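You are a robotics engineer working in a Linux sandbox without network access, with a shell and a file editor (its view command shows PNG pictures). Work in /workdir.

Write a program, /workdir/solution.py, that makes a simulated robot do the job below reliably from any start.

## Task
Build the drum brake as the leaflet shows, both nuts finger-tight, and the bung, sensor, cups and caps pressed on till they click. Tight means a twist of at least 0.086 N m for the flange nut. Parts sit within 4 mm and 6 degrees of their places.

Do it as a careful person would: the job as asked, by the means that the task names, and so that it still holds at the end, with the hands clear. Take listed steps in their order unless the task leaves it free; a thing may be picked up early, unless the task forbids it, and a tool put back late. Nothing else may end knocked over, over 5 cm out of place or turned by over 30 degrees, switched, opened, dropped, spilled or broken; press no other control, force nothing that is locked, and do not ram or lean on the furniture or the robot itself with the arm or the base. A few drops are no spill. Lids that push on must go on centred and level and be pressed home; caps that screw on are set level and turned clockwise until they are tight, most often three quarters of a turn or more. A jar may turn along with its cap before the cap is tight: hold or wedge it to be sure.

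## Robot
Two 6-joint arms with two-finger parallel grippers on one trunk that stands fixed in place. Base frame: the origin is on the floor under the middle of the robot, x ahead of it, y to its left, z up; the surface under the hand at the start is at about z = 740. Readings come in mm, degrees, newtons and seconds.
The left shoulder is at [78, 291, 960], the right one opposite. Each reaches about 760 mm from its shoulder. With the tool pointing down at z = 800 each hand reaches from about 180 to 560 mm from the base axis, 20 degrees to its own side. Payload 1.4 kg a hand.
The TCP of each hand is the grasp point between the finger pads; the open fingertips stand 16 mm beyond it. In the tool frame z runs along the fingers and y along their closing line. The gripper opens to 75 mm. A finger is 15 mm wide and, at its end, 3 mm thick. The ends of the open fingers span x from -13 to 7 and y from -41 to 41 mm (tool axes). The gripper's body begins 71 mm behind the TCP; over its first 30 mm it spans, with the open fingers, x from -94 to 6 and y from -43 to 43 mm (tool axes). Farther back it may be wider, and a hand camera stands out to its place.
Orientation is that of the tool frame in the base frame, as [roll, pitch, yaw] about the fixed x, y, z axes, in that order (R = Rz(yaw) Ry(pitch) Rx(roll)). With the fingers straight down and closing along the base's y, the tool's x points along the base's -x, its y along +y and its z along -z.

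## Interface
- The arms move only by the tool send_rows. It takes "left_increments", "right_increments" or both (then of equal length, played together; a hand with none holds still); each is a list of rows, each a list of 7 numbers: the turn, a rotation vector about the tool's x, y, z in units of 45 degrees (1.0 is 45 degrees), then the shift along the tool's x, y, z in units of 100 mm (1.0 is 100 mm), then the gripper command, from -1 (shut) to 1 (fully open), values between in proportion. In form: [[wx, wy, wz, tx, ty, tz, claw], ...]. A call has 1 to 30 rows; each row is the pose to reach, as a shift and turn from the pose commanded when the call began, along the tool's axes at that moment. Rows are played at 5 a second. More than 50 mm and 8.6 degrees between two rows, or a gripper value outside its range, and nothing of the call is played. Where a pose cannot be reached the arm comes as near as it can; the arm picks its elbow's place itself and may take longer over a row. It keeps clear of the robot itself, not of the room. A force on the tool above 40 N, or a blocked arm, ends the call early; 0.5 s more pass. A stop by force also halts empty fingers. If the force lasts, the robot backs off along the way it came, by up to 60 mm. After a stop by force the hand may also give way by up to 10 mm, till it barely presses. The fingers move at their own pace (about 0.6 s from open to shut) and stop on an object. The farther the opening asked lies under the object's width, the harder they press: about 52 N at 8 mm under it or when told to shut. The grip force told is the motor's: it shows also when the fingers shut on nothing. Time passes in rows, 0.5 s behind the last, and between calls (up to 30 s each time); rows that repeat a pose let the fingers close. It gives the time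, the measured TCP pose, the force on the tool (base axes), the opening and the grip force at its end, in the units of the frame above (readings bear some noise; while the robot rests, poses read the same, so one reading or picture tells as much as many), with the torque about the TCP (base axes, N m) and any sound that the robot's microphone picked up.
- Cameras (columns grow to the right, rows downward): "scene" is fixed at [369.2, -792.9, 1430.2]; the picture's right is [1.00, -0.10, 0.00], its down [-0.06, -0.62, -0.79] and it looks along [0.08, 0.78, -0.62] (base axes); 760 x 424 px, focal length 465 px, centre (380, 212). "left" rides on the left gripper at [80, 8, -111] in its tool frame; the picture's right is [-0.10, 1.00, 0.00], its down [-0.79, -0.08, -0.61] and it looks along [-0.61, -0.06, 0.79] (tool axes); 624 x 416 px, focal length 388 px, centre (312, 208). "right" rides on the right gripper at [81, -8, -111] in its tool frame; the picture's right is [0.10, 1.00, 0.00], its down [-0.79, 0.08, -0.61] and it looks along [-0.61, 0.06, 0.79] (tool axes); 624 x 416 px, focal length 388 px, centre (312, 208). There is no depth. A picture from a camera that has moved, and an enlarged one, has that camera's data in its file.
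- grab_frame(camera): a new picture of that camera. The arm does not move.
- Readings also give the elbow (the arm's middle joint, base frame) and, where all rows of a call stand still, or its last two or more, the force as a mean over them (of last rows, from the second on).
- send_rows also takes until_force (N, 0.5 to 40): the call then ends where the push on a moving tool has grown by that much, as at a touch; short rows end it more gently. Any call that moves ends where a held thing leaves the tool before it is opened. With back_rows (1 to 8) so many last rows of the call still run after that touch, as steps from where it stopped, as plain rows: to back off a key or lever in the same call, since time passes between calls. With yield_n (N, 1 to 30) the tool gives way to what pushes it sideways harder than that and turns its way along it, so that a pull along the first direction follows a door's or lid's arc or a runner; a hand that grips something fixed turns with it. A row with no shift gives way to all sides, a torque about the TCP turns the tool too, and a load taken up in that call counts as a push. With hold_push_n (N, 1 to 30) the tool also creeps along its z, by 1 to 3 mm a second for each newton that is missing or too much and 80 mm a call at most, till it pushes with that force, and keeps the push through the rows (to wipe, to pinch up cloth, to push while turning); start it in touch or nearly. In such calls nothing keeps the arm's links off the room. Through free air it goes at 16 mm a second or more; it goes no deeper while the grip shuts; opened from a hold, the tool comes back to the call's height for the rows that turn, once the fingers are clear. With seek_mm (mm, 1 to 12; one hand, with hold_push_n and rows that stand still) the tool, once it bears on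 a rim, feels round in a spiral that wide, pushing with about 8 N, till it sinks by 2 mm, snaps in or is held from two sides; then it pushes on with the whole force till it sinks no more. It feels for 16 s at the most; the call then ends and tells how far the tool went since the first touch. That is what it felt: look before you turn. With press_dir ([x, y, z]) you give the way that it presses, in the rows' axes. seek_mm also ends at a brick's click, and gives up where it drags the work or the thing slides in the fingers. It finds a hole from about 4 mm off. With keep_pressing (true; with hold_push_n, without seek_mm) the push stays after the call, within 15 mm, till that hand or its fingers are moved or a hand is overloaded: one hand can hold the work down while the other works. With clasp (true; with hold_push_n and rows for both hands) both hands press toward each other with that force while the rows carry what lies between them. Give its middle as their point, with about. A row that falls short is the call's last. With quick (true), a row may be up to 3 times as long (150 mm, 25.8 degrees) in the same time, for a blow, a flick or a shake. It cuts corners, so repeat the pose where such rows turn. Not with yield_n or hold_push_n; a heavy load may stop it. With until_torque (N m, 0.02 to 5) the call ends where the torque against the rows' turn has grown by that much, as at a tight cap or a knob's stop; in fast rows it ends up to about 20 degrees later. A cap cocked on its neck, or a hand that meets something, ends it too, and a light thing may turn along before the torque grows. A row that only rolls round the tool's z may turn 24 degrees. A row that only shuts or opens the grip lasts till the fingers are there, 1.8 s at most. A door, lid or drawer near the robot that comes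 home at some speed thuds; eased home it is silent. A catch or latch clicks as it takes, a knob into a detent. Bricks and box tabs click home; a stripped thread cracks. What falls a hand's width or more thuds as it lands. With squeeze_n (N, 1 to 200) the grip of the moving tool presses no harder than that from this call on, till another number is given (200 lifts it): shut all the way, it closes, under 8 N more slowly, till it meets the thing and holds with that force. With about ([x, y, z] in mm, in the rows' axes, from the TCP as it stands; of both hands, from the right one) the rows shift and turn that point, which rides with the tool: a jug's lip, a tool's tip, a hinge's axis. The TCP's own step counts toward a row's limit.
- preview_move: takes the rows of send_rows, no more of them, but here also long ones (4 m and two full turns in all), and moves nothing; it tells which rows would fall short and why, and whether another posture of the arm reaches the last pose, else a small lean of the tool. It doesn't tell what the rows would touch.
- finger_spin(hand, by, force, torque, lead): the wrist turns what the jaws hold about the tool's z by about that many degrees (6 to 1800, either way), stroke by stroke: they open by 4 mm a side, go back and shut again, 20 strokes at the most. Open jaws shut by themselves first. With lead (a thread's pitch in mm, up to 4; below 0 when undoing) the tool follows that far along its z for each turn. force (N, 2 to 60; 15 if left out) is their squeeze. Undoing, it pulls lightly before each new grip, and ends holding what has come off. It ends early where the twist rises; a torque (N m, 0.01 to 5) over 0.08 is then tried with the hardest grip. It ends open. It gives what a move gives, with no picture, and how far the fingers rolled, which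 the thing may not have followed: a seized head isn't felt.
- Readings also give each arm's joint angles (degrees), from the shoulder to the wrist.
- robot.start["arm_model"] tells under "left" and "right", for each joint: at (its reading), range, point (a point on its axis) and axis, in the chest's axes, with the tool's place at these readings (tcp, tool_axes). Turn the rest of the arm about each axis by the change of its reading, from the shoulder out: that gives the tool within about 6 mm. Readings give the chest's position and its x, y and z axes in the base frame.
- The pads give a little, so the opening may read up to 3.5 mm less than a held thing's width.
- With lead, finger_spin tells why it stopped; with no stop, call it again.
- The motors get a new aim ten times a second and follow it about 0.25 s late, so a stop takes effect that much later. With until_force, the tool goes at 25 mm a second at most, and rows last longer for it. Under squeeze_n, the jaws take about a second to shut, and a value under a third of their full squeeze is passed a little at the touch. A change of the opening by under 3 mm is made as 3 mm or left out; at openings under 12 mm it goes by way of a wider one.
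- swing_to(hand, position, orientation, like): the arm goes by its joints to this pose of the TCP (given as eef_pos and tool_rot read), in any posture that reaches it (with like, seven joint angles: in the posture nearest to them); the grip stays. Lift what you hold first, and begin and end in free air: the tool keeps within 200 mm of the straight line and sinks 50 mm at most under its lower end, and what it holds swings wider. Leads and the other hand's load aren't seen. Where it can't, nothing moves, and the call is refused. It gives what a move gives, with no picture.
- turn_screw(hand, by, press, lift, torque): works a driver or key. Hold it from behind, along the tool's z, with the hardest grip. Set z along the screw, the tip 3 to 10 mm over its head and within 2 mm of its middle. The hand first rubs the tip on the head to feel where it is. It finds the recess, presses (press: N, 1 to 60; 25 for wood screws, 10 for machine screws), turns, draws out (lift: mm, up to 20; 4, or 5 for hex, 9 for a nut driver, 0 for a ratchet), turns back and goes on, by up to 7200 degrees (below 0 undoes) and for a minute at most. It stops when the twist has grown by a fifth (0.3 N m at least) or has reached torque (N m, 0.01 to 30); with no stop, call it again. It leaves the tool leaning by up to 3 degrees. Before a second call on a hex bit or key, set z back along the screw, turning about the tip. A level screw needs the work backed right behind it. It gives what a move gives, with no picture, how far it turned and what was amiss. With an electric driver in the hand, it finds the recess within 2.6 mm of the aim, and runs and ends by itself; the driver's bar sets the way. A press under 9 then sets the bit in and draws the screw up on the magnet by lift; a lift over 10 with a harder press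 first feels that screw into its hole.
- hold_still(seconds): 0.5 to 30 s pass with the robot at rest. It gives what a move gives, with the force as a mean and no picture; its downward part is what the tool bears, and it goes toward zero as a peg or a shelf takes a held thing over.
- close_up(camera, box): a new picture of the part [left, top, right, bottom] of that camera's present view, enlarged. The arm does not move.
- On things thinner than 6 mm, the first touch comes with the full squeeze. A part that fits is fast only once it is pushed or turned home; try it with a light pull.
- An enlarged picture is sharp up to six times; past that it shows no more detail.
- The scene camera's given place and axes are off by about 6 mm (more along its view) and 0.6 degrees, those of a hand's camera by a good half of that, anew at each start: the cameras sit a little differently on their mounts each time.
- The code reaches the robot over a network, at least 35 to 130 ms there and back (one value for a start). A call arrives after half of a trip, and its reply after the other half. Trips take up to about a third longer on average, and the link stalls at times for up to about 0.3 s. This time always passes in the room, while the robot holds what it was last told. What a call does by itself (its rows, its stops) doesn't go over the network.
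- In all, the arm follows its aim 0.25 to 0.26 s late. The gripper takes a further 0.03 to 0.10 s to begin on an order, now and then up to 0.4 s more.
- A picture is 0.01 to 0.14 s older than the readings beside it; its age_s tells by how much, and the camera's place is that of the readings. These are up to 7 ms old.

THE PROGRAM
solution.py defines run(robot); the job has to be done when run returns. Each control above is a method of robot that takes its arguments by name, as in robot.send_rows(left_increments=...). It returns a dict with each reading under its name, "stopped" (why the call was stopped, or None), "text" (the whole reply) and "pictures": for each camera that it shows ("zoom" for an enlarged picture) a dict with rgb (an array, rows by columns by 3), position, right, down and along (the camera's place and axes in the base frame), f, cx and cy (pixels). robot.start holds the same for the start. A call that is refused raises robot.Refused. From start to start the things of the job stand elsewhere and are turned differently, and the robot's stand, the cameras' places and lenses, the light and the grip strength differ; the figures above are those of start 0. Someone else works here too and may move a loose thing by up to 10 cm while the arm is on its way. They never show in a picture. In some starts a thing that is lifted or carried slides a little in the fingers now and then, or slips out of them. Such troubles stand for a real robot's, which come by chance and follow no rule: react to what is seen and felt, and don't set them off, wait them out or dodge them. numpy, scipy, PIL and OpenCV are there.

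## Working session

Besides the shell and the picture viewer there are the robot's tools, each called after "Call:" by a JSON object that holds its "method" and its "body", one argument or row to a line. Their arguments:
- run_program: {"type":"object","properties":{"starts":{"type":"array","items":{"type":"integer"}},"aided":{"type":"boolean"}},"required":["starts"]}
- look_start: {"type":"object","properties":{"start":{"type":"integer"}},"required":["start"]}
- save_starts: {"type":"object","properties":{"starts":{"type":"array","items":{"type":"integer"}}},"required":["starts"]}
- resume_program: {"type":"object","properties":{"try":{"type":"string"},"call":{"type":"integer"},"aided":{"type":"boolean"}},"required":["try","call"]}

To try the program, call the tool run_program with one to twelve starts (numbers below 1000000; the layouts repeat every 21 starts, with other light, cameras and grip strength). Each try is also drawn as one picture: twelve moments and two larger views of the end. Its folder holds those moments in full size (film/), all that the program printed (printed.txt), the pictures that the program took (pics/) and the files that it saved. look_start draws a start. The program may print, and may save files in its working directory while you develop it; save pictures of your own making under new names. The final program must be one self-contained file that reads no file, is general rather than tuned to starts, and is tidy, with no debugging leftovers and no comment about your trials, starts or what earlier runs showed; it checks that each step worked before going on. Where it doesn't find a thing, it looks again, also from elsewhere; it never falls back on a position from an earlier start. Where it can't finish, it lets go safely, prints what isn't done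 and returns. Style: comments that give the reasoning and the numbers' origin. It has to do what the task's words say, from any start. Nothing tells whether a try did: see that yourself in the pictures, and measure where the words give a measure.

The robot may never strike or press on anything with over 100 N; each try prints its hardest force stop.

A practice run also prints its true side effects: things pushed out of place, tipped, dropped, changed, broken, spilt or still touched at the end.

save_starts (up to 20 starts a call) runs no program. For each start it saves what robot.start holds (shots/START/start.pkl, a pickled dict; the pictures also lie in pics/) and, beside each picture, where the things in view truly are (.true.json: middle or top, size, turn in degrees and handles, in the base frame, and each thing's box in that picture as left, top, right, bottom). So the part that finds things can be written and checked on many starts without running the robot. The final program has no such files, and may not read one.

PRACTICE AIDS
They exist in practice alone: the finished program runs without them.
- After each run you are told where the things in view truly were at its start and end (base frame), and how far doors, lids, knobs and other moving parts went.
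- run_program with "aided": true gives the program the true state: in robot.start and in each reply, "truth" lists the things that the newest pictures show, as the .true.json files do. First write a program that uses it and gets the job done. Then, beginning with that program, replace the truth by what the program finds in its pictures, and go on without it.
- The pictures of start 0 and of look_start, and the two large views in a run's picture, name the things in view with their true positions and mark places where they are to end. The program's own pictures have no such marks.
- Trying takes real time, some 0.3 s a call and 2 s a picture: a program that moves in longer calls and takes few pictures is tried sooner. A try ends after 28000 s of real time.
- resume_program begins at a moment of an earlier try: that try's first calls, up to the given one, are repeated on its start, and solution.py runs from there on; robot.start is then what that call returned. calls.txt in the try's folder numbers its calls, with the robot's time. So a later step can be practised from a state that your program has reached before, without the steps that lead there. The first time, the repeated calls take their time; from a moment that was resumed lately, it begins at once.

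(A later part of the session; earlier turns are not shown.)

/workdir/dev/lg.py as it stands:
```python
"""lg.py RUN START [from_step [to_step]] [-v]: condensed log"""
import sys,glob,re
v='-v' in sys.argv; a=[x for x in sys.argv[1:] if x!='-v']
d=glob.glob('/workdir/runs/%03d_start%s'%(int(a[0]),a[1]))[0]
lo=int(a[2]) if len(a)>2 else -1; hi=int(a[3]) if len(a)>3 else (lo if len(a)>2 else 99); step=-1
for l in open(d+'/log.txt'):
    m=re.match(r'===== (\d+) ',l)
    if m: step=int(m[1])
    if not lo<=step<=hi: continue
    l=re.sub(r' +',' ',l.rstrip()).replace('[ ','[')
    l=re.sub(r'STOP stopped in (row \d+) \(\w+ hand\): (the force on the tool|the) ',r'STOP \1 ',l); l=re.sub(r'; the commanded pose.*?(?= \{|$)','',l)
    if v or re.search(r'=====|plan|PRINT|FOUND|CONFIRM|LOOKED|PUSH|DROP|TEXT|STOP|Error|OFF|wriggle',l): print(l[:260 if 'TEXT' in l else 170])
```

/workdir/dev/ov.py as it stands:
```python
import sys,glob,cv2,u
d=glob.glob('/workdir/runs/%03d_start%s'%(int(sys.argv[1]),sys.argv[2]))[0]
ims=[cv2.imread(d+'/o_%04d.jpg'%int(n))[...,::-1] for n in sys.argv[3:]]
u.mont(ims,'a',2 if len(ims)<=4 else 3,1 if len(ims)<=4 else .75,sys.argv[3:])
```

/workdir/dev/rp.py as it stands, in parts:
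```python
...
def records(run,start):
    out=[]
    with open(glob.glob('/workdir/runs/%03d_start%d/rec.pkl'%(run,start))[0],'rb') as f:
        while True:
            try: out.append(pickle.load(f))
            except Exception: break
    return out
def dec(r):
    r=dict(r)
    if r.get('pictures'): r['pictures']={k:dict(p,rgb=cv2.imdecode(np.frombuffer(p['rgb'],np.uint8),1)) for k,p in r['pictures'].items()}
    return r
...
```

```bash
cd /workdir/dev; python3 lg.py 044 38 16 16 2>/dev/null| head -48| cut -c1-130; python3 lg.py 044 45 18 19 2>/dev/null| grep -B12 PRINT | cut -c1-150
```

```text
===== 16 red spring
plan red spring [690.9 -295.1 740.0] 169 0 right cost 10.3 lean 40 w64 in 0 out 0 (array([39.3, -8.2, -9.9]), array([23.6, -33.3, 
 OFF [-221.4 19.5 -23.3 0.6 0.2 -0.2]
893 glide r by [-1.1 -0.8 -13.8] miss [4.4 1.9 11.5] 1.1 f[0.9 0.1 0.6] w62.8 STOP row 3 changed by as much as was asked {'until_f
plan red spring [364.0 60.6 740.2] 0 0 left cost 7.8 lean 32 w64 in 0 out 0 (array([24.0, 21.8, 39.6]), array([28.5, 14.9, 25.5]))
 OFF [4.5 -4.3 28.5 -0.2 0.1 -0.4]
 OFF [-1.2 -0.1 10.2 -0.1 0.2 -0.4]
912 wriggle l by [1.1 -0.0 -5.7] miss [-0.3 0.2 1.9] 0.3 f[0.5 0.0 -0.2] w62.8
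 OFF [0.3 -0.0 6.8 -0.3 -0.2 -0.1]
915 wriggle l by [-1.1 1.3 -3.9] miss [0.4 0.1 1.2] 0.2 f[-3.6 1.1 0.8] w62.8
 OFF [-0.9 -3.1 0.3 0.0 -3.6 1.8]
917 wriggle l by [2.3 3.3 -2.0] miss [-0.7 -1.1 2.3] 0.7 f[-2.2 -3.1 6.6] w62.8
 OFF [3.0 -3.4 -0.3 1.9 4.9 3.4]
920 wriggle l by [-5.1 4.3 -4.3] miss [1.8 -1.2 2.2] 2.1 f[-0.8 -4.6 4.8] w62.8
 OFF [2.4 -3.0 2.0 -0.9 -1.2 1.3]
 OFF [0.1 1.8 14.7 0.4 -1.0 -0.1]
927 wriggle l by [0.2 -1.7 -10.0] miss [2.4 0.7 4.9] 1.2 f[0.6 -1.4 6.7] w62.8
 OFF [3.5 0.7 10.1 0.3 -1.5 -0.0]
 OFF [-1.5 -0.5 15.8 -0.3 0.1 -0.3]
932 wriggle l by [0.0 0.1 -11.3] miss [2.0 -2.4 1.2] 0.9 f[-4.4 3.2 1.8] w62.8
 OFF [1.0 -3.1 6.6 -0.9 -0.6 0.1]
935 wriggle l by [-1.1 2.7 -7.7] miss [0.1 -2.0 3.4] 0.9 f[-4.0 2.3 11.4] w62.8
 OFF [1.7 -3.2 5.3 -1.4 -0.3 -0.0]
938 wriggle l by [-1.2 1.8 -7.9] miss [1.0 -1.5 6.0] 0.7 f[-5.5 2.2 9.3] w62.8
 OFF [1.4 -2.7 6.1 -0.9 -0.3 0.1]
942 wriggle l by [-0.7 0.9 -9.0] miss [-0.1 -1.1 5.0] 0.2 f[-5.5 1.7 7.0] w62.8
 OFF [0.9 -1.9 6.3 -0.6 -0.2 0.0]
 OFF [1.5 2.8 17.6 0.7 -0.6 0.1]
949 wriggle l by [-2.7 -2.8 -13.0] miss [2.1 -1.9 1.6] 0.7 f[-2.6 2.0 1.7] w62.8
 OFF [0.8 -3.6 6.5 -0.5 -0.5 -0.1]
952 wriggle l by [-0.5 2.9 -6.3] miss [0.9 -2.6 4.9] 1.1 f[-5.2 2.0 9.8] w62.8
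 OFF [1.7 -3.7 5.5 -1.3 -0.1 0.3]
955 wriggle l by [-2.1 2.6 -8.9] miss [0.5 -1.9 2.9] 1.1 f[-3.5 1.5 12.6] w62.8
 OFF [2.1 -3.6 4.9 -1.5 -0.3 0.3]
959 wriggle l by [0.7 1.0 -8.6] miss [-0.3 -1.2 6.8] 0.5 f[-2.7 -0.5 8.8] w62.8
 OFF [0.7 -1.9 6.3 -0.3 -0.1 -0.3]
 OFF [-1.4 5.6 14.7 1.0 0.3 -0.0]
965 wriggle l by [-0.2 -5.5 -10.3] miss [1.9 -1.9 2.8] 0.8 f[-3.4 3.2 1.4] w62.8
 OFF [0.4 -2.3 6.5 -0.4 -0.6 0.1]
968 wriggle l by [-1.2 2.7 -7.0] miss [1.0 -2.7 4.4] 1.0 f[-5.9 3.1 9.4] w62.8
 OFF [2.1 -3.6 5.4 -1.1 -0.5 0.3]
972 wriggle l by [-1.7 2.7 -8.9] miss [0.7 -0.9 5.9] 0.7 f[-0.4 -0.4 8.5] w62.8
 OFF [1.4 -2.1 5.7 -0.8 -0.5 0.2]
975 wriggle l by [-0.8 1.7 -8.4] miss [0.2 -1.4 6.7] 0.4 f[-5.7 1.6 8.8] w62.8
 OFF [1.2 -2.1 6.0 -0.5 -0.2 -0.1]
 OFF [0.8 1.9 18.3 0.8 -0.4 -0.2]
983 wriggle l by [-2.1 -1.9 -13.8] miss [2.5 -1.8 1.0] 1.0 f[-4.3 2.3 2.2] w62.8
 OFF [1.5 -3.1 5.8 -0.7 -0.7 0.2]
===== 18 pivot cap
plan pivot cap [444.1 -252.4 740.0] 0 0 right cost 6.7 lean 0 w14 in 0 out 0 (array([-0.0, -0.0, -6.3]), array([-0.0, -0.0, -0.0])) (34, 34) RELAY [36
plan pivot cap [313.6 -111.8 740.0] -0 0 left cost 5.1 lean 28 w14 in 0 out 0 (array([28.0, -0.8, -1.6]), array([17.2, 22.3, 50.9])) (34, 22)
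 OFF [-0.9 -3.9 26.7 0.5 -0.4 -0.4]
 OFF [0.8 -2.1 11.6 -0.8 -0.6 0.1]
828 wriggle l by [-0.8 2.1 -9.3] miss [0.4 0.1 -0.3] 0.2 f[1.9 -2.4 0.8] w12.8
 OFF [-1.5 -0.0 9.7 -16.7 14.9 2.2]
 OFF [-5.9 -3.3 12.7 13.0 -6.4 0.4]
PRINT 832 pivot cap: it has slid too far in the fingers
--
904 wriggle l by [1.9 0.2 -5.0] miss [-0.3 -0.2 -0.7] 0.2 f[0.0 0.1 2.5] w12.8
 OFF [3.9 -1.4 5.5 16.9 16.5 -2.9]
 OFF [-2.5 -1.6 11.9 -16.7 -14.7 -2.3]
909 wriggle l by [6.1 -4.3 -6.9] miss [0.7 -0.8 1.7] 0.3 f[3.2 -2.3 2.9] w12.8
 OFF [-2.0 1.1 8.3 14.4 14.5 -2.0]
 OFF [2.9 -3.3 10.8 -13.8 -14.4 -1.7]
914 wriggle l by [1.5 -2.3 -6.4] miss [1.2 0.4 1.3] 0.3 f[-2.6 0.4 1.2] w12.8
 OFF [-0.1 -0.2 2.2 -0.2 -0.1 -0.1]
916 send l [579.6 -17.6 813.0] r24 tw0.00 f[-0.1 0.3 9.3] w12.8 TEXT heard: snap
 OFF [-0.2 -0.1 1.0 -0.1 -0.8 -0.5]
 OFF [0.7 -0.4 0.5 -0.3 -1.4 -0.1]
===== True [array([1.4, -0.7, 0.5, -0.3, -1.3, 2.9])]
PRINT 922 The brake is built.
```

```bash
cd /workdir/dev; python3 lg.py 044 45 19 19 -v 2>/dev/null| grep -A22 "^902" | cut -c1-150; python3 ov.py 44 45 903 905 908 910 913 915
```

```text
902 glide l by [-9.6 0.7 -18.7] miss [-3.0 1.4 -5.9] 1.0 f[1.8 0.2 2.5] w12.8
 see backing pl q0.00
 see trailing s q0.75 moved [-1.4 1.4 -1.7 0.1 0.4 0.4]
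 see pivot cap q0.63
 OFF [-1.9 -0.3 7.3 -0.1 0.2 0.3]
904 wriggle l by [1.9 0.2 -5.0] miss [-0.3 -0.2 -0.7] 0.2 f[0.0 0.1 2.5] w12.8
 see backing pl q0.00
 see trailing s q0.80
 see pivot cap q0.73 moved [4.7 -2.1 2.0 6.8 22.3 -0.3]
 OFF [3.9 -1.4 5.5 16.9 16.5 -2.9]
906 glide l by [-8.7 6.3 11.4] miss [-4.8 4.2 -7.9] 2.0 f[2.1 -1.6 -0.9] w12.8
907 glide l by [5.2 -4.4 -1.7] miss [1.4 -1.0 4.0] 1.0 f[-2.5 1.7 -0.5] w12.8
 see backing pl q0.80
 see trailing s q0.72 moved [0.6 -0.1 -0.8 0.0 -0.1 0.2]
 see pivot cap q0.76 moved [-2.1 -1.0 -5.5 -6.3 -22.2 -5.5]
 OFF [-2.5 -1.6 11.9 -16.7 -14.7 -2.3]
909 wriggle l by [6.1 -4.3 -6.9] miss [0.7 -0.8 1.7] 0.3 f[3.2 -2.3 2.9] w12.8
 see backing pl q0.00
 see trailing s q0.79 moved [-0.2 0.0 1.8 -0.1 0.0 -0.1]
 see pivot cap q0.71 moved [0.2 -0.2 6.4 5.3 20.0 -0.9]
 OFF [-2.0 1.1 8.3 14.4 14.5 -2.0]
911 glide l by [-1.9 2.7 11.7] miss [-2.1 0.4 -3.6] 0.9 f[2.6 -2.2 -0.2] w12.8
912 glide l by [2.2 -0.6 -6.3] miss [0.4 -0.7 3.3] 0.4 f[-1.5 1.4 1.5] w12.8
```

View /workdir/v/a.png

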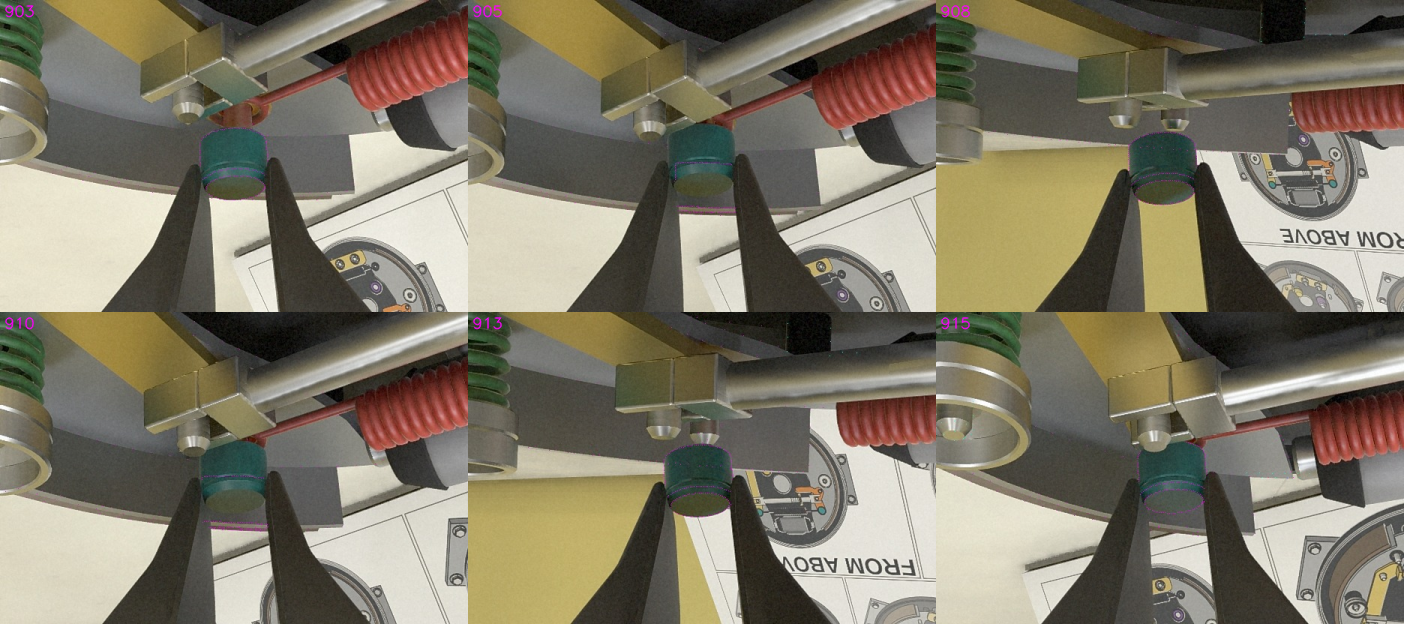

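```bash
cd /workdir/dev; cat > z1.py <<'E'
import sys,glob,cv2,numpy as np,u
from rp import records,dec
run,start=int(sys.argv[1]),int(sys.argv[2]); R=records(run,start); d=glob.glob('/workdir/runs/%03d_start%d'%(run,start))[0]
ims=[]
for a in sys.argv[3:]:
    n,x,y,h=map(int,a.split(','))
    o=cv2.imread(d+'/o_%04d.jpg'%n)[...,::-1]
    raw=next(iter(dec(R[n][2])['pictures'].values()))['rgb']
    raw=(255*(raw/255.)**.55).astype(np.uint8)
    for im in (raw,o): ims.append(cv2.resize(im[y-h:y+h,x-h:x+h],(400,400),interpolation=cv2.INTER_CUBIC))
cv2.imwrite('../v/a.png',np.vstack([np.hstack(ims[0::2]),np.hstack(ims[1::2])])[...,::-1])
E
python3 z1.py 44 45 903,312,218,60 905,312,218,60 908,302,225,60
```

```text
(no output)
```

View /workdir/v/a.png

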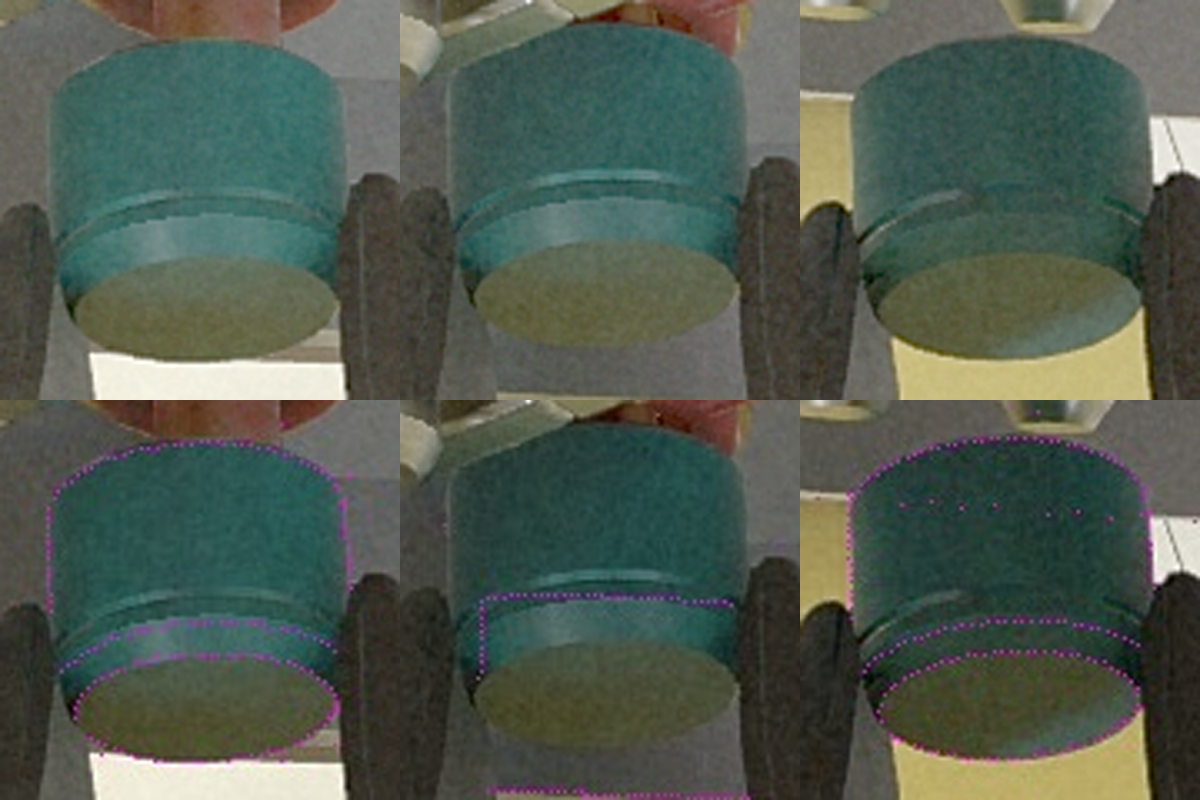

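```bash
cd /workdir/dev; wc -l src/*; cat src/10_geo.py src/20_parts.py
```

```text
   218 src/10_geo.py
   232 src/20_parts.py
   280 src/30_vision.py
   359 src/40_arm.py
   243 src/50_scene.py
   157 src/55_find.py
   237 src/60_plan.py
   385 src/70_job.py
  2111 total
"""Builds the drum brake of the leaflet with two soft arms and their hand cameras.

The arms' readings are off by millimetres and degrees, while the parts fit their pins within a millimetre. So every
part is known by its shape, and its pose is measured by fitting the shape's edges to the hand cameras' pictures. One
Kalman filter holds the parts' poses together with the arms' errors. Each part is then picked with a grasp that is
planned for both ends of its way, steered over its seat by eye, lowered, pressed or screwed home, and checked.

Lengths are in mm, angles in degrees, forces in N. Poses are 4 x 4 matrices.
"""
from contextlib import suppress
from dataclasses import dataclass, field, replace
from functools import cached_property, lru_cache
from itertools import product

import cv2
import numpy as np
from scipy.linalg import block_diag
from scipy.spatial import ConvexHull, Delaunay, KDTree
from scipy.spatial.transform import Rotation

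# ---------------------------------------------------------------- poses

UP = np.array([0.0, 0.0, 1.0])


def turn(x=0.0, y=0.0, z=0.0):
    """The pose that turns by a rotation vector."""
    pose = np.eye(4)
    pose[:3, :3] = cv2.Rodrigues(np.radians([x, y, z], dtype=float))[0]
    return pose


def shift(x=0.0, y=0.0, z=0.0):
    pose = np.eye(4)
    pose[:3, 3] = x, y, z
    return pose


def inv(pose):
    back = np.eye(4)
    back[:3, :3] = pose[:3, :3].T
    back[:3, 3] = -pose[:3, :3].T @ pose[:3, 3]
    return back


def from_twist(twist):
    """A small motion, given as three shifts and a rotation vector, as a pose."""
    return shift(*twist[:3]) @ turn(*twist[3:])


def from_twists(twists):
    poses = np.tile(np.eye(4), (len(twists), 1, 1))
    poses[:, :3, :3] = Rotation.from_rotvec(twists[:, 3:], degrees=True).as_matrix()
    poses[:, :3, 3] = twists[:, :3]
    return poses


def to_twist(pose):
    return np.r_[pose[:3, 3], Rotation.from_matrix(pose[:3, :3]).as_rotvec(degrees=True)]


def carry(pose):
    """The 6 x 6 matrix that takes a twist from a pose's own frame into the frame that the pose is given in."""
    rot, out = pose[:3, :3], np.zeros((6, 6))
    out[:3, :3] = out[3:, 3:] = rot
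    out[:3, 3:] = np.cross(pose[:3, 3], rot, axisb=0, axisc=0) * np.pi / 180
    return out


def apply(pose, points):
    return np.asarray(points, float) @ pose[:3, :3].T + pose[:3, 3]


def norm(vectors):
    return np.sqrt(np.square(vectors).sum(-1))


def unit(vectors):
    return vectors / (norm(vectors)[..., None] + 1e-12)


def heading(pose):
    return np.degrees(np.arctan2(pose[1, 0], pose[0, 0]))


def lean(pose):
    """The angle between a pose's z axis and that of the frame it is given in."""
    return np.degrees(np.arccos(np.clip(pose[2, 2], -1, 1)))


def spread(*sigmas):
    return np.diag(np.square(np.array(sigmas, float)))


# ---------------------------------------------------------------- shapes

# Median colours in the hand cameras' pictures, scaled to this colour of the table. Bare metal mirrors whatever is
# around it, so it may be of any brightness.
COLOURS = dict(table=(190, 185, 160), dark=(50, 50, 49), post=(24, 24, 22), light=(128, 122, 98), grey=(111, 110, 107),
               web=(130, 132, 128), brown=(75, 64, 47), black=(34, 33, 30), finger=(45, 44, 38), purple=(84, 61, 96),
               yellow=(182, 154, 40), teal=(60, 122, 117), green=(46, 77, 45), red=(124, 47, 39), blue=(45, 69, 113),
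               tray=(59, 91, 130), orange=(192, 120, 51), brass=(150, 125, 50), metal=(150, 148, 135))
TOLERANCES = dict(table=0.045, metal=0.11)   # of the hue, where it doesn't go with the colour's strength
PAINTS = list(COLOURS)
PALETTE = np.array(list(COLOURS.values()), float)


class Shape:
    """Triangles, which hide things, and line pieces, which may show as edges.

    A line has the normals of the two faces beside it if it shows only as an outline, and zeros if it is a crease."""

    def __init__(self, triangles, paints, lines, normals):
        self.triangles, self.paints, self.lines, self.normals = triangles, paints, lines, normals

    def __add__(self, other):
        return Shape(*(np.concatenate([getattr(self, name), getattr(other, name)])
                       for name in ("triangles", "paints", "lines", "normals")))

    def __radd__(self, zero):
        return self

    def at(self, pose):
        return Shape(apply(pose, self.triangles), self.paints, apply(pose, self.lines), self.normals @ pose[:3, :3].T)

    def mirrored(self):
        flip = np.array([1.0, -1.0, 1.0])
        return Shape((self.triangles * flip)[:, ::-1], self.paints, self.lines * flip, self.normals * flip)

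    def plain(self):
        """The same solid without edges to look for."""
        return Shape(self.triangles, self.paints, self.lines[:0], self.normals[:0])

    @cached_property
    def corners(self):
        points = self.triangles.reshape(-1, 3)
        return points[ConvexHull(points).vertices]

    @cached_property
    def cloud(self):
        """Points all over the surface, about 2 mm apart."""
        steps = np.ceil(norm(self.triangles - np.roll(self.triangles, 1, 1)).max(1) / 2).astype(int)
        points = []
        for count in np.unique(steps[steps > 0]):
            shares = np.array([(i, j, count - i - j) for i in range(count + 1) for j in range(count + 1 - i)]) / count
            points.append((shares @ self.triangles[steps == count]).reshape(-1, 3))
        points = np.concatenate(points)
        return points[np.unique(np.round(points / 2) @ (1e6, 1e3, 1), return_index=True)[1]]


def loft(rings, paint, creases=None):
    """The skin over a stack of closed rings of points, anticlockwise seen from above and listed upwards.

    There is one paint, or one for each band between two rings; creases names the rings that show as edges."""
    rings = np.asarray(rings, float)
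    ahead = np.roll(rings, -1, 1)
    a, b, c, d = rings[:-1], ahead[:-1], ahead[1:], rings[1:]
    normal = unit(np.cross(c - a, d - b))
    beside = np.stack([normal, np.roll(normal, 1, 1)], 2)
    beside[(beside[:, :, 0] * beside[:, :, 1]).sum(-1) < np.cos(np.radians(32))] = 0
    around = np.stack([rings, ahead], 2)[slice(None) if creases is None else list(creases)].reshape(-1, 2, 3)
    names = np.broadcast_to([PAINTS.index(name) for name in paint.split()], len(a))
    return Shape(np.stack([np.stack([a, b, c], 2), np.stack([a, c, d], 2)], 2).reshape(-1, 3, 3),
                 np.repeat(names, 2 * rings.shape[1]),
                 np.concatenate([around, np.stack([a, d], 2).reshape(-1, 2, 3)]),
                 np.concatenate([np.zeros_like(around), beside.reshape(-1, 2, 3)]))


def arc(radius, first=0.0, last=345.0, count=24, x=0.0, y=0.0):
    angles = np.radians(np.linspace(first, last, count))
    return np.c_[x + radius * np.cos(angles), y + radius * np.sin(angles)]


def level(outline, z):
    return np.c_[outline, np.full(len(outline), z)]


def lathe(profile, paint, x=0.0, y=0.0, count=24, creases=None):
    """A turned piece. The profile of (radius, height) runs up the outside and down the inside."""
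    return loft([level(arc(r, 0, 360 - 360 / count, count, x, y), z) for r, z in profile], paint, creases)


def slab(outline, low, high, paint, holes=(), depths=None):
    """A flat piece with an anticlockwise outline and round holes (x, y, radius), whose depths may have another paint."""
    outline = np.asarray(outline, float)
    bores = [arc(r, x=x, y=y) for x, y, r in holes]
    walls = loft([level(outline, low), level(outline, high)], paint)
    for hole in holes:
        walls += (lathe([(hole[2], high), (hole[2], low), (0, low)], depths, *hole[:2], creases=(0,)) if depths
                  else lathe([(hole[2], high), (hole[2], low)], paint, *hole[:2]))
    # Points along the long sides keep the triangles of the faces inside the outline.
    sides = [np.linspace(a, b, int(norm(b - a) / 10) + 1, endpoint=False)
             for a, b in zip(outline, np.roll(outline, -1, 0))]
    points = np.concatenate(sides + bores)
    faces = points[Delaunay(points).simplices]
    faces = faces[[cv2.pointPolygonTest(outline.astype(np.float32), tuple(middle), False) > 0
                   and all(norm(middle - (x, y)) > r for x, y, r in holes) for middle in faces.mean(1)]]
    faces = np.concatenate([np.insert(faces, 2, high, 2), np.insert(faces[:, ::-1], 2, low, 2)])
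    return walls + Shape(faces, np.full(len(faces), PAINTS.index(paint)), walls.lines[:0], walls.normals[:0])


def oblong(length, width, corner=0.0, x=0.0, y=0.0):
    """The outline of a rectangle, with round corners if wanted."""
    return np.concatenate([arc(corner, 90 * k, 90 * k + 90, 5 if corner else 1,
                               x + sx * (length / 2 - corner), y + sy * (width / 2 - corner))
                           for k, (sx, sy) in enumerate([(1, 1), (-1, 1), (-1, -1), (1, -1)])])


def band(inner, outer, first, last, low, high, paint):
    """A curved wall between two radii and two angles."""
    section = np.array([(inner, low), (inner, high), (outer, high), (outer, low)], float)
    angles = np.linspace(first, last, 25)
    rings = [apply(turn(z=angle), np.insert(section, 1, 0, 1)) for angle in angles]
    return loft([np.tile(rings[0].mean(0), (4, 1))] + rings + [np.tile(rings[-1].mean(0), (4, 1))], paint, (1, -2))


def pin(x, y, radius, low, high):
    return lathe([(radius, low), (radius, high - 1.1), (radius - 1.1, high), (0, high)], "metal", x, y, 18)


# ---------------------------------------------------------------- the brake's parts
# All sizes were measured in enlarged pictures of the parts, the seats in the leaflet's drawings. The plate's frame
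# has its origin in the middle of the plate's floor and its x axis towards the wheel cylinder's socket.

TABLE = 740.0            # the table's height, as the task gives it
FLOOR = TABLE + 28.0     # the plate's floor, on its pedestal
RAILS = TABLE + 13.0     # the top of the rails that flat parts lie on in the tray
ALONG_Y = turn(x=-90)    # lays a turned piece down


def shade(radius):
    """The darkness at the bottom of a deep hole."""
    return lathe([(radius, 0.8), (0, 0.8)], "dark").plain()


def dish_shape():
    return (lathe([(113, -5.3), (113, 8.2), (110.7, 8.2), (110.7, 0), (0, 0)], "post dark post dark", count=72)
            + lathe([(15.7, 0), (15.7, 4.3), (0, 4.3)], "metal light", count=36))


def plate_shape():
    shape = dish_shape()
    for x, y, outer, inner, top in ((-27, 29, 11, 7.15, 12.2), (-24, -22, 10, 6.2, 6.2)):
        shape += lathe([(outer, 0), (outer, top - 0.5), (outer - 0.5, top), (inner + 1.25, top), (inner, top - 1.25),
                        (inner, 0)], "dark light light light dark", x, y, creases=(1, 4))
    side = pin(-78, 15, 4, 0, 37) + pin(0, 79, 2.5, 0, 41)
    for x, y in ((-77, 34), (-12, 62), (72, 48)):
        side += lathe([(4.8, 0), (4.8, 14), (3.8, 15), (0, 15)], "post post dark", x, y, 18, (0, 2))
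    outer, inner = oblong(33, 35, x=72), oblong(26.8, 28.8, x=72)
    socket = loft([level(outer, 0), level(outer, 6), level(inner, 6), level(inner, 0)], "dark light dark", (1, 2))
    pedestal = slab(oblong(84, 254), -28, -22, "grey") + sum(
        lathe([(7, -22), (7, -16), (0, -16)], "metal", x, y, 6) for x in (-31, 31) for y in (-115, 115))
    return shape + side + side.mirrored() + socket + pedestal.plain()


def tray_shape():
    return slab(oblong(194, 120), 0, 3, "tray") + sum(
        slab(oblong(192, 5, y=y), 3, 13, "tray") for y in (-56.5, -14, 14, 56.5))


def cylinder_shape():
    end = [(0, -38), (4, -38), (5, -37), (5, -33), (9.9, -33), (13.6, -24), (13, -24)]
    body = lathe(end + [(r, -z) for r, z in end[::-1]],
                 "metal metal metal black black black grey black black black metal metal metal",
                 count=32, creases=(1, 4, 5, 8, 9, 12))
    return body.at(shift(z=20.4) @ ALONG_Y) + slab(oblong(26, 28, 1), 0, 10, "grey")


def shoe_shape(third_pin):
    """A shoe as it sits on the plate's left side."""
    inner = [(-68, 25.2), (-62, 34), (-45, 36), (-28, 46), (0, 52), (26, 48), (42, 42), (60, 39.1)]
    return (slab(np.r_[arc(93.5, 25.2, 164.2, 25), inner], 15, 18, "web", [(0, 79, 3.15)])
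            + band(93.5, 95.5, 32.2, 147.8, 0, 33, "web") + band(95.5, 100, 35, 145, 1, 32, "brown")
            + pin(48, 60, 3, 18, 30.5) + pin(-57, 44, 3, 18, 29.5) + pin(*third_pin, 3, 18, 26.5))


def nut_shape():
    hexagon = [level(arc(r / np.cos(np.pi / 6), 0, 300, 6), z) for r, z in ((6.4, 1.6), (6.4, 11.4), (6, 11.8), (3.4, 11.8))]
    return (lathe([(4.3, 0), (8.25, 0), (8.25, 1.6), (6.4, 3)], "metal", creases=(0, 1, 2)) + loft(hexagon, "metal", (1, 2))
            + lathe([(4.8, 11.8), (4.3, 11.8), (4.3, 0)], "metal", creases=(1,)) + shade(4.3))


def pawl_shape():
    outline = np.r_[arc(7.45, -78, 102, 7, 48, 60), [(29.9, 64.6)], arc(6.1, 60, 215, 6, 16, 66), [(11.6, 58), (7.7, 51.2)],
                    arc(4.4, 180, 360, 7, 12.1, 27.2), [(16.4, 48.5), (19.4, 53.7), (24.6, 50.4), (28.3, 49.6)]]
    return slab(outline, 0, 3, "orange", [(48, 60, 3.5), (16, 66, 3.5)]) + pin(28, 57, 3, 3, 15)


def lever_shape():
    outline = np.r_[arc(7.4, -94, 86, 7, 48, -60), [(30, -50), (-28.6, -47)], arc(7.3, 50, 230, 7, -41, -44),
                    [(-36.5, -59.8), (-32.4, -61.6), (29.3, -64.8)]]
    return (slab(outline, 0, 3, "brass", [(48, -60, 3.5), (-32, -54, 3.5)]) + pin(28, -57, 3, 3, 15)
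            + slab(oblong(10, 2.4, 0, -41.3, -41), 3, 13.5, "brass"))


def strut_shape():
    fork = slab([(7, 44.2), (7, 64), (3.9, 64), (3.9, 52.4), (-3.9, 52.4), (-3.9, 64), (-7, 64), (-7, 44.2)], 0, 8, "metal")
    rod = (lathe([(4, -44.2), (4, 44.2)], "metal", creases=())
           + lathe([(4, 24), (9.5, 24), (9.5, 28), (4, 28)], "brass", creases=(1, 2)))
    return rod.at(shift(z=4) @ ALONG_Y) + fork + fork.at(turn(z=180))


def spring_shape(span, coil, paint):
    """A return spring: a close-wound coil between two eyes of round wire."""
    wire = np.insert(arc(1.1, 330, 0, 12, 5.4, 1.1), 1, 0, 1)
    end = (loft([apply(shift(y=span / 2) @ turn(z=angle), wire) for angle in range(0, 361, 20)], paint, ())
           + lathe([(1.1, coil / 2), (1.1, span / 2 - 5.4)], paint, count=12, creases=()).at(shift(z=1.1) @ ALONG_Y))
    body = lathe([(0, -coil / 2), (5.55, -coil / 2), (5.55, coil / 2), (0, coil / 2)], paint, creases=(1, 2))
    return body.at(shift(z=6) @ ALONG_Y) + end + end.mirrored()


@dataclass
class Grip:
    """A way to hold a part, in the part's frame."""
    point: tuple            # midway between the pads
    yaw: float              # 0 closes along y
    width: float
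    sink: float             # how far the fingertips reach below the point
    swings: tuple = (0,)    # turns out of the level that the closing line may take, on a round bar
    cost: float = 0.0       # how much less welcome it is than the best grip


@dataclass(eq=False)
class Kind:
    """One sort of part. Its own frame has its origin on the underside, and the plate's axes when it is seated."""
    name: str
    shape: Shape
    paint: str              # the colour to look for
    symmetry: int = 1       # equal poses in one turn; 0 if it is round
    seats: list = field(default_factory=list)
    travel: float = 0.0     # how far above the seat it first meets its pin or hole
    grips: list = field(default_factory=list)
    tows: list = field(default_factory=list)   # grips that do only for sliding it over the table
    clicks: bool = False
    screws: bool = False
    spots: tuple = (None,)  # where that colour may show, if not in the middle
    in_tray: bool = False
    pegs: tuple = ()        # the pins of other parts that it goes onto: their kind, and x and y in the plate's frame
    drop: float = 0.0       # how far above the seat it is let go
    rolls: tuple = ()       # the turns about its y axis at which it may come to rest after a fall
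    error: float = 0.06     # how far its true outline may lie from the shape's
    highest: float = 3.2    # how high it may seem on its seat; one that is caught on a pin or rim is mostly 6 mm high

    @cached_property
    def middle(self):
        return (self.shape.corners.min(0) + self.shape.corners.max(0)) / 2

    @cached_property
    def size(self):
        return norm(self.shape.corners - self.middle).max()

    @property
    def fastens(self):
        return self.clicks or self.screws

    def rest(self, height, x=0, y=0):
        """Its pose on a level when it is tipped about its axes by these angles."""
        return shift(z=height - apply(turn(x, y), self.shape.corners)[:, 2].min()) @ turn(x, y)

    def turns(self, step=15):
        """The turns that leave it looking the same."""
        return [turn(z=angle) for angle in np.arange(0, 360, 360 / self.symmetry if self.symmetry else step)]


def in_place(name, shape, paint, origin, **more):
    """A kind whose shape is given in the plate's frame."""
    return Kind(name, shape.at(shift(-origin[0], -origin[1])), paint, 1, [origin], **more)


def rim_grips(side):
    return [Grip((96.75 * np.cos(np.radians(angle)), side * (96.75 * np.sin(np.radians(angle)) - 70), 27),
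                 side * (angle - 90), 6.5, 7, cost=abs(angle - 90) / 15) for angle in range(70, 111, 10)]


def pin_grips(x, y):
    return [Grip((x, y, 10), yaw, 6, 5) for yaw in range(0, 180, 15)]


def bar_grips(z, width, sink, places, swings):
    return [Grip((0, y, z), 90, width, sink, swings, abs(y) / 15) for y in places]


def eye_grips(span):
    return [Grip((0, span / 2, 1.1), yaw, 13, 1.3) for yaw in range(0, 360, 15)]


ROLLS = (30, 60, 90, 120, 150, 180)   # half of them will do for a part whose two faces are alike
DISH = Kind("plate's round outline", dish_shape(), "dark", 0)
PLATE = Kind("backing plate", plate_shape(), "dark")
TRAY = Kind("tray", tray_shape(), "tray", 2)
SENSOR = Kind("sensor", lathe([(0, 0), (7, 0), (7, 10), (9.5, 10), (9.5, 25), (8.5, 26), (5, 26), (5, 33.5), (4.4, 34.1), (0, 34.1)],
                              "black black purple purple purple purple metal metal metal", creases=(1, 3, 4, 5, 7, 8)),
              "purple", 0, [(-27, 29, 2)], 10, [Grip((0, 0, 21), 0, 19, 6)], clicks=True, rolls=ROLLS)
BUNG = Kind("bung", lathe([(0, 0), (6, 0), (6, 5.2), (9, 5.2), (9, 13.4), (7.5, 15.9), (0, 15.9)], "yellow", creases=(3, 4, 5)),
            "yellow", 0, [(-24, -22, 2)], 4.2, [Grip((0, 0, 11), 0, 18, 4)], clicks=True, rolls=ROLLS)
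BLOCK = Kind("anchor block", slab(oblong(20, 48, 3), 0, 18, "grey", [(0, 15, 4.3), (0, -15, 4.3)], "dark"), "grey", 2,
             [(-78, 0, 0)], 37, [Grip((0, 0, 12), 90, 20, 7), Grip((0, 0, 12), 0, 48, 7, cost=0.5)], rolls=ROLLS[:3])
# Seated, it seems 0.5 mm low; with one edge of its foot on the socket's rim, it is only 2 mm higher.
CYLINDER = Kind("wheel cylinder", cylinder_shape(), "grey", 2, [(72, 0, 0)], 6,
                bar_grips(20.4, 26, 4.5, (0,), (-20, -10, 0, 10, 20)), rolls=(90,), highest=0.5)
LEADING = in_place("leading shoe", shoe_shape((16, 66)), "brown", (0, 70, 0), travel=26, grips=rim_grips(1),
                   spots=level(arc(98, 55, 125, 3, y=-70), 26))
TRAILING = in_place("trailing shoe", shoe_shape((-32, 54)).mirrored(), "brown", (0, -70, 0), travel=26,
                    grips=rim_grips(-1), spots=level(arc(98, -55, -125, 3, y=70), 26))
COVER = Kind("cover plate", slab(oblong(22, 68, 6), 0, 3, "brass", [(0, 15, 4.5), (0, -15, 4.5)]), "brass", 2,
             [(-78, 0, 18)], 19, [Grip((0, 0, 1.5), 90, 22, 4), Grip((0, 0, 1.5), 0, 68, 4, cost=1),
                                  Grip((0, 0, 1.5), 90, 22, 1.5, cost=4)], in_tray=True, drop=3.5)
NUT = Kind("flange nut", nut_shape(), "metal", 6, [(-78, 15, 21), (-78, -15, 21)], 16, [Grip((0, 0, 8.5), 0, 13, 3.5)],
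           screws=True, drop=6.5, rolls=ROLLS, highest=9)   # it stands 6.5 mm high on its stud's thread
# A coil, drawn as a tube. It has 4 mm of play on its pin at y = 79, and settles about 1 mm outwards when it is let go.
GREEN = Kind("hold-down spring", lathe([(8.3, 0.8), (8.3, 13.2), (6.6, 13.2), (6.6, 0.8)], "green") + shade(6.6), "green", 0,
             [(0, 78, 18), (0, -78, 18)], 23, [Grip((0, 0, 8), 0, 16.6, 4)], drop=2, rolls=ROLLS[:3], error=0.6)
CUP = Kind("spring cup", lathe([(2.8, 0), (10.6, 0), (10.6, 2.7), (10.6, 9.1), (9.4, 9.1), (9.4, 4), (3.8, 4), (2.8, 3.2), (2.8, 0)],
                               "metal", count=32, creases=range(2, 9)),
           "metal", 0, [(0, 79, 32), (0, -79, 32)], 9, [Grip((0, 0, 5.5), 0, 21.2, 3.7)], clicks=True, rolls=ROLLS)
PAWL = in_place("pawl", pawl_shape(), "orange", (28, 57, 18), travel=12.5, grips=pin_grips(0, 0), in_tray=True,
                pegs=((LEADING, 48, 60), (LEADING, 16, 66)))
LEVER = in_place("handbrake lever", lever_shape(), "brass", (8, -56, 18), travel=12.5, grips=pin_grips(20, -1), in_tray=True,
                 pegs=((TRAILING, 48, -60), (TRAILING, -32, -54)))
STRUT = Kind("strut", strut_shape(), "brass", 1, [(28, 0, 21)], 12, bar_grips(4, 8, 5, (-10, 0), (-24, -12, 0, 12, 24)),
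             spots=((0, 26, 6),), in_tray=True, pegs=((PAWL, 28, 57), (LEVER, 28, -57)), rolls=ROLLS[:3])
RED = Kind("red spring", spring_shape(120, 62, "red"), "red", 2, [(48, 0, 21)], 9.5,
           bar_grips(6, 11.8, 4, (0,), (-12, 0, 12)) + [Grip((0, 0, 7), 0, 64, 4, cost=2)], eye_grips(120),
           pegs=((LEADING, 48, 60), (TRAILING, 48, -60)), rolls=ROLLS)
BLUE = Kind("blue spring", spring_shape(88, 44, "blue"), "blue", 2, [(-57, 0, 18)], 11.5,
            bar_grips(6, 11.8, 4, (0,), (-12, 0, 12)) + [Grip((0, 0, 7), 0, 46, 4, cost=2)], eye_grips(88),
            pegs=((LEADING, -57, 44), (TRAILING, -57, -44)), rolls=ROLLS)
CAP = Kind("pivot cap", lathe([(0, 7), (3.1, 7), (3.1, 0), (7, 0), (7, 9), (6, 10), (0, 10)], "black black teal teal teal teal",
                              creases=(2, 3, 4, 5)),
           "teal", 0, [(48, 60, 23.2), (48, -60, 23.2)], 7.3, [Grip((0, 0, 6), 0, 14, 3.5)], clicks=True, pegs=RED.pegs, rolls=ROLLS)

# The leaflet's order.
STEPS = [SENSOR, BUNG, BLOCK, CYLINDER, LEADING, TRAILING, COVER, NUT, GREEN, CUP, PAWL, LEVER, STRUT, RED, BLUE, CAP]

# ---------------------------------------------------------------- the hand, in the tool's frame

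# Sections through a finger, measured in the hand cameras' pictures: z, x of its front and back, and the distance of its
# outer and inner face from the pad's plane.
FINGER = np.array([(-68, 9.7, -94, 21.5, 2.2), (-52, 9.7, -78, 21.5, 2.2), (-28, 6.8, -46.9, 14.9, 2.4),
                   (-10.5, 6.8, -27.9, 7.5, 0.8), (14.5, 6.7, -6.8, 3.05, 0), (16, 6.8, -4.3, 2.75, 0)])
FINGER_RINGS = np.array([[(front, inner, z), (front, outer, z), (back, outer, z), (back, inner, z)]
                         for z, front, back, outer, inner in FINGER])
FINGER_SHAPE = loft(FINGER_RINGS, "finger", (5,))
BODY_SHAPE = slab(oblong(102, 130, x=-43), -90, -57, "finger").plain()


@lru_cache(maxsize=8)
def hand_shape(width):
    finger = FINGER_SHAPE.at(shift(y=width / 2))
    return finger + finger.mirrored() + BODY_SHAPE
```

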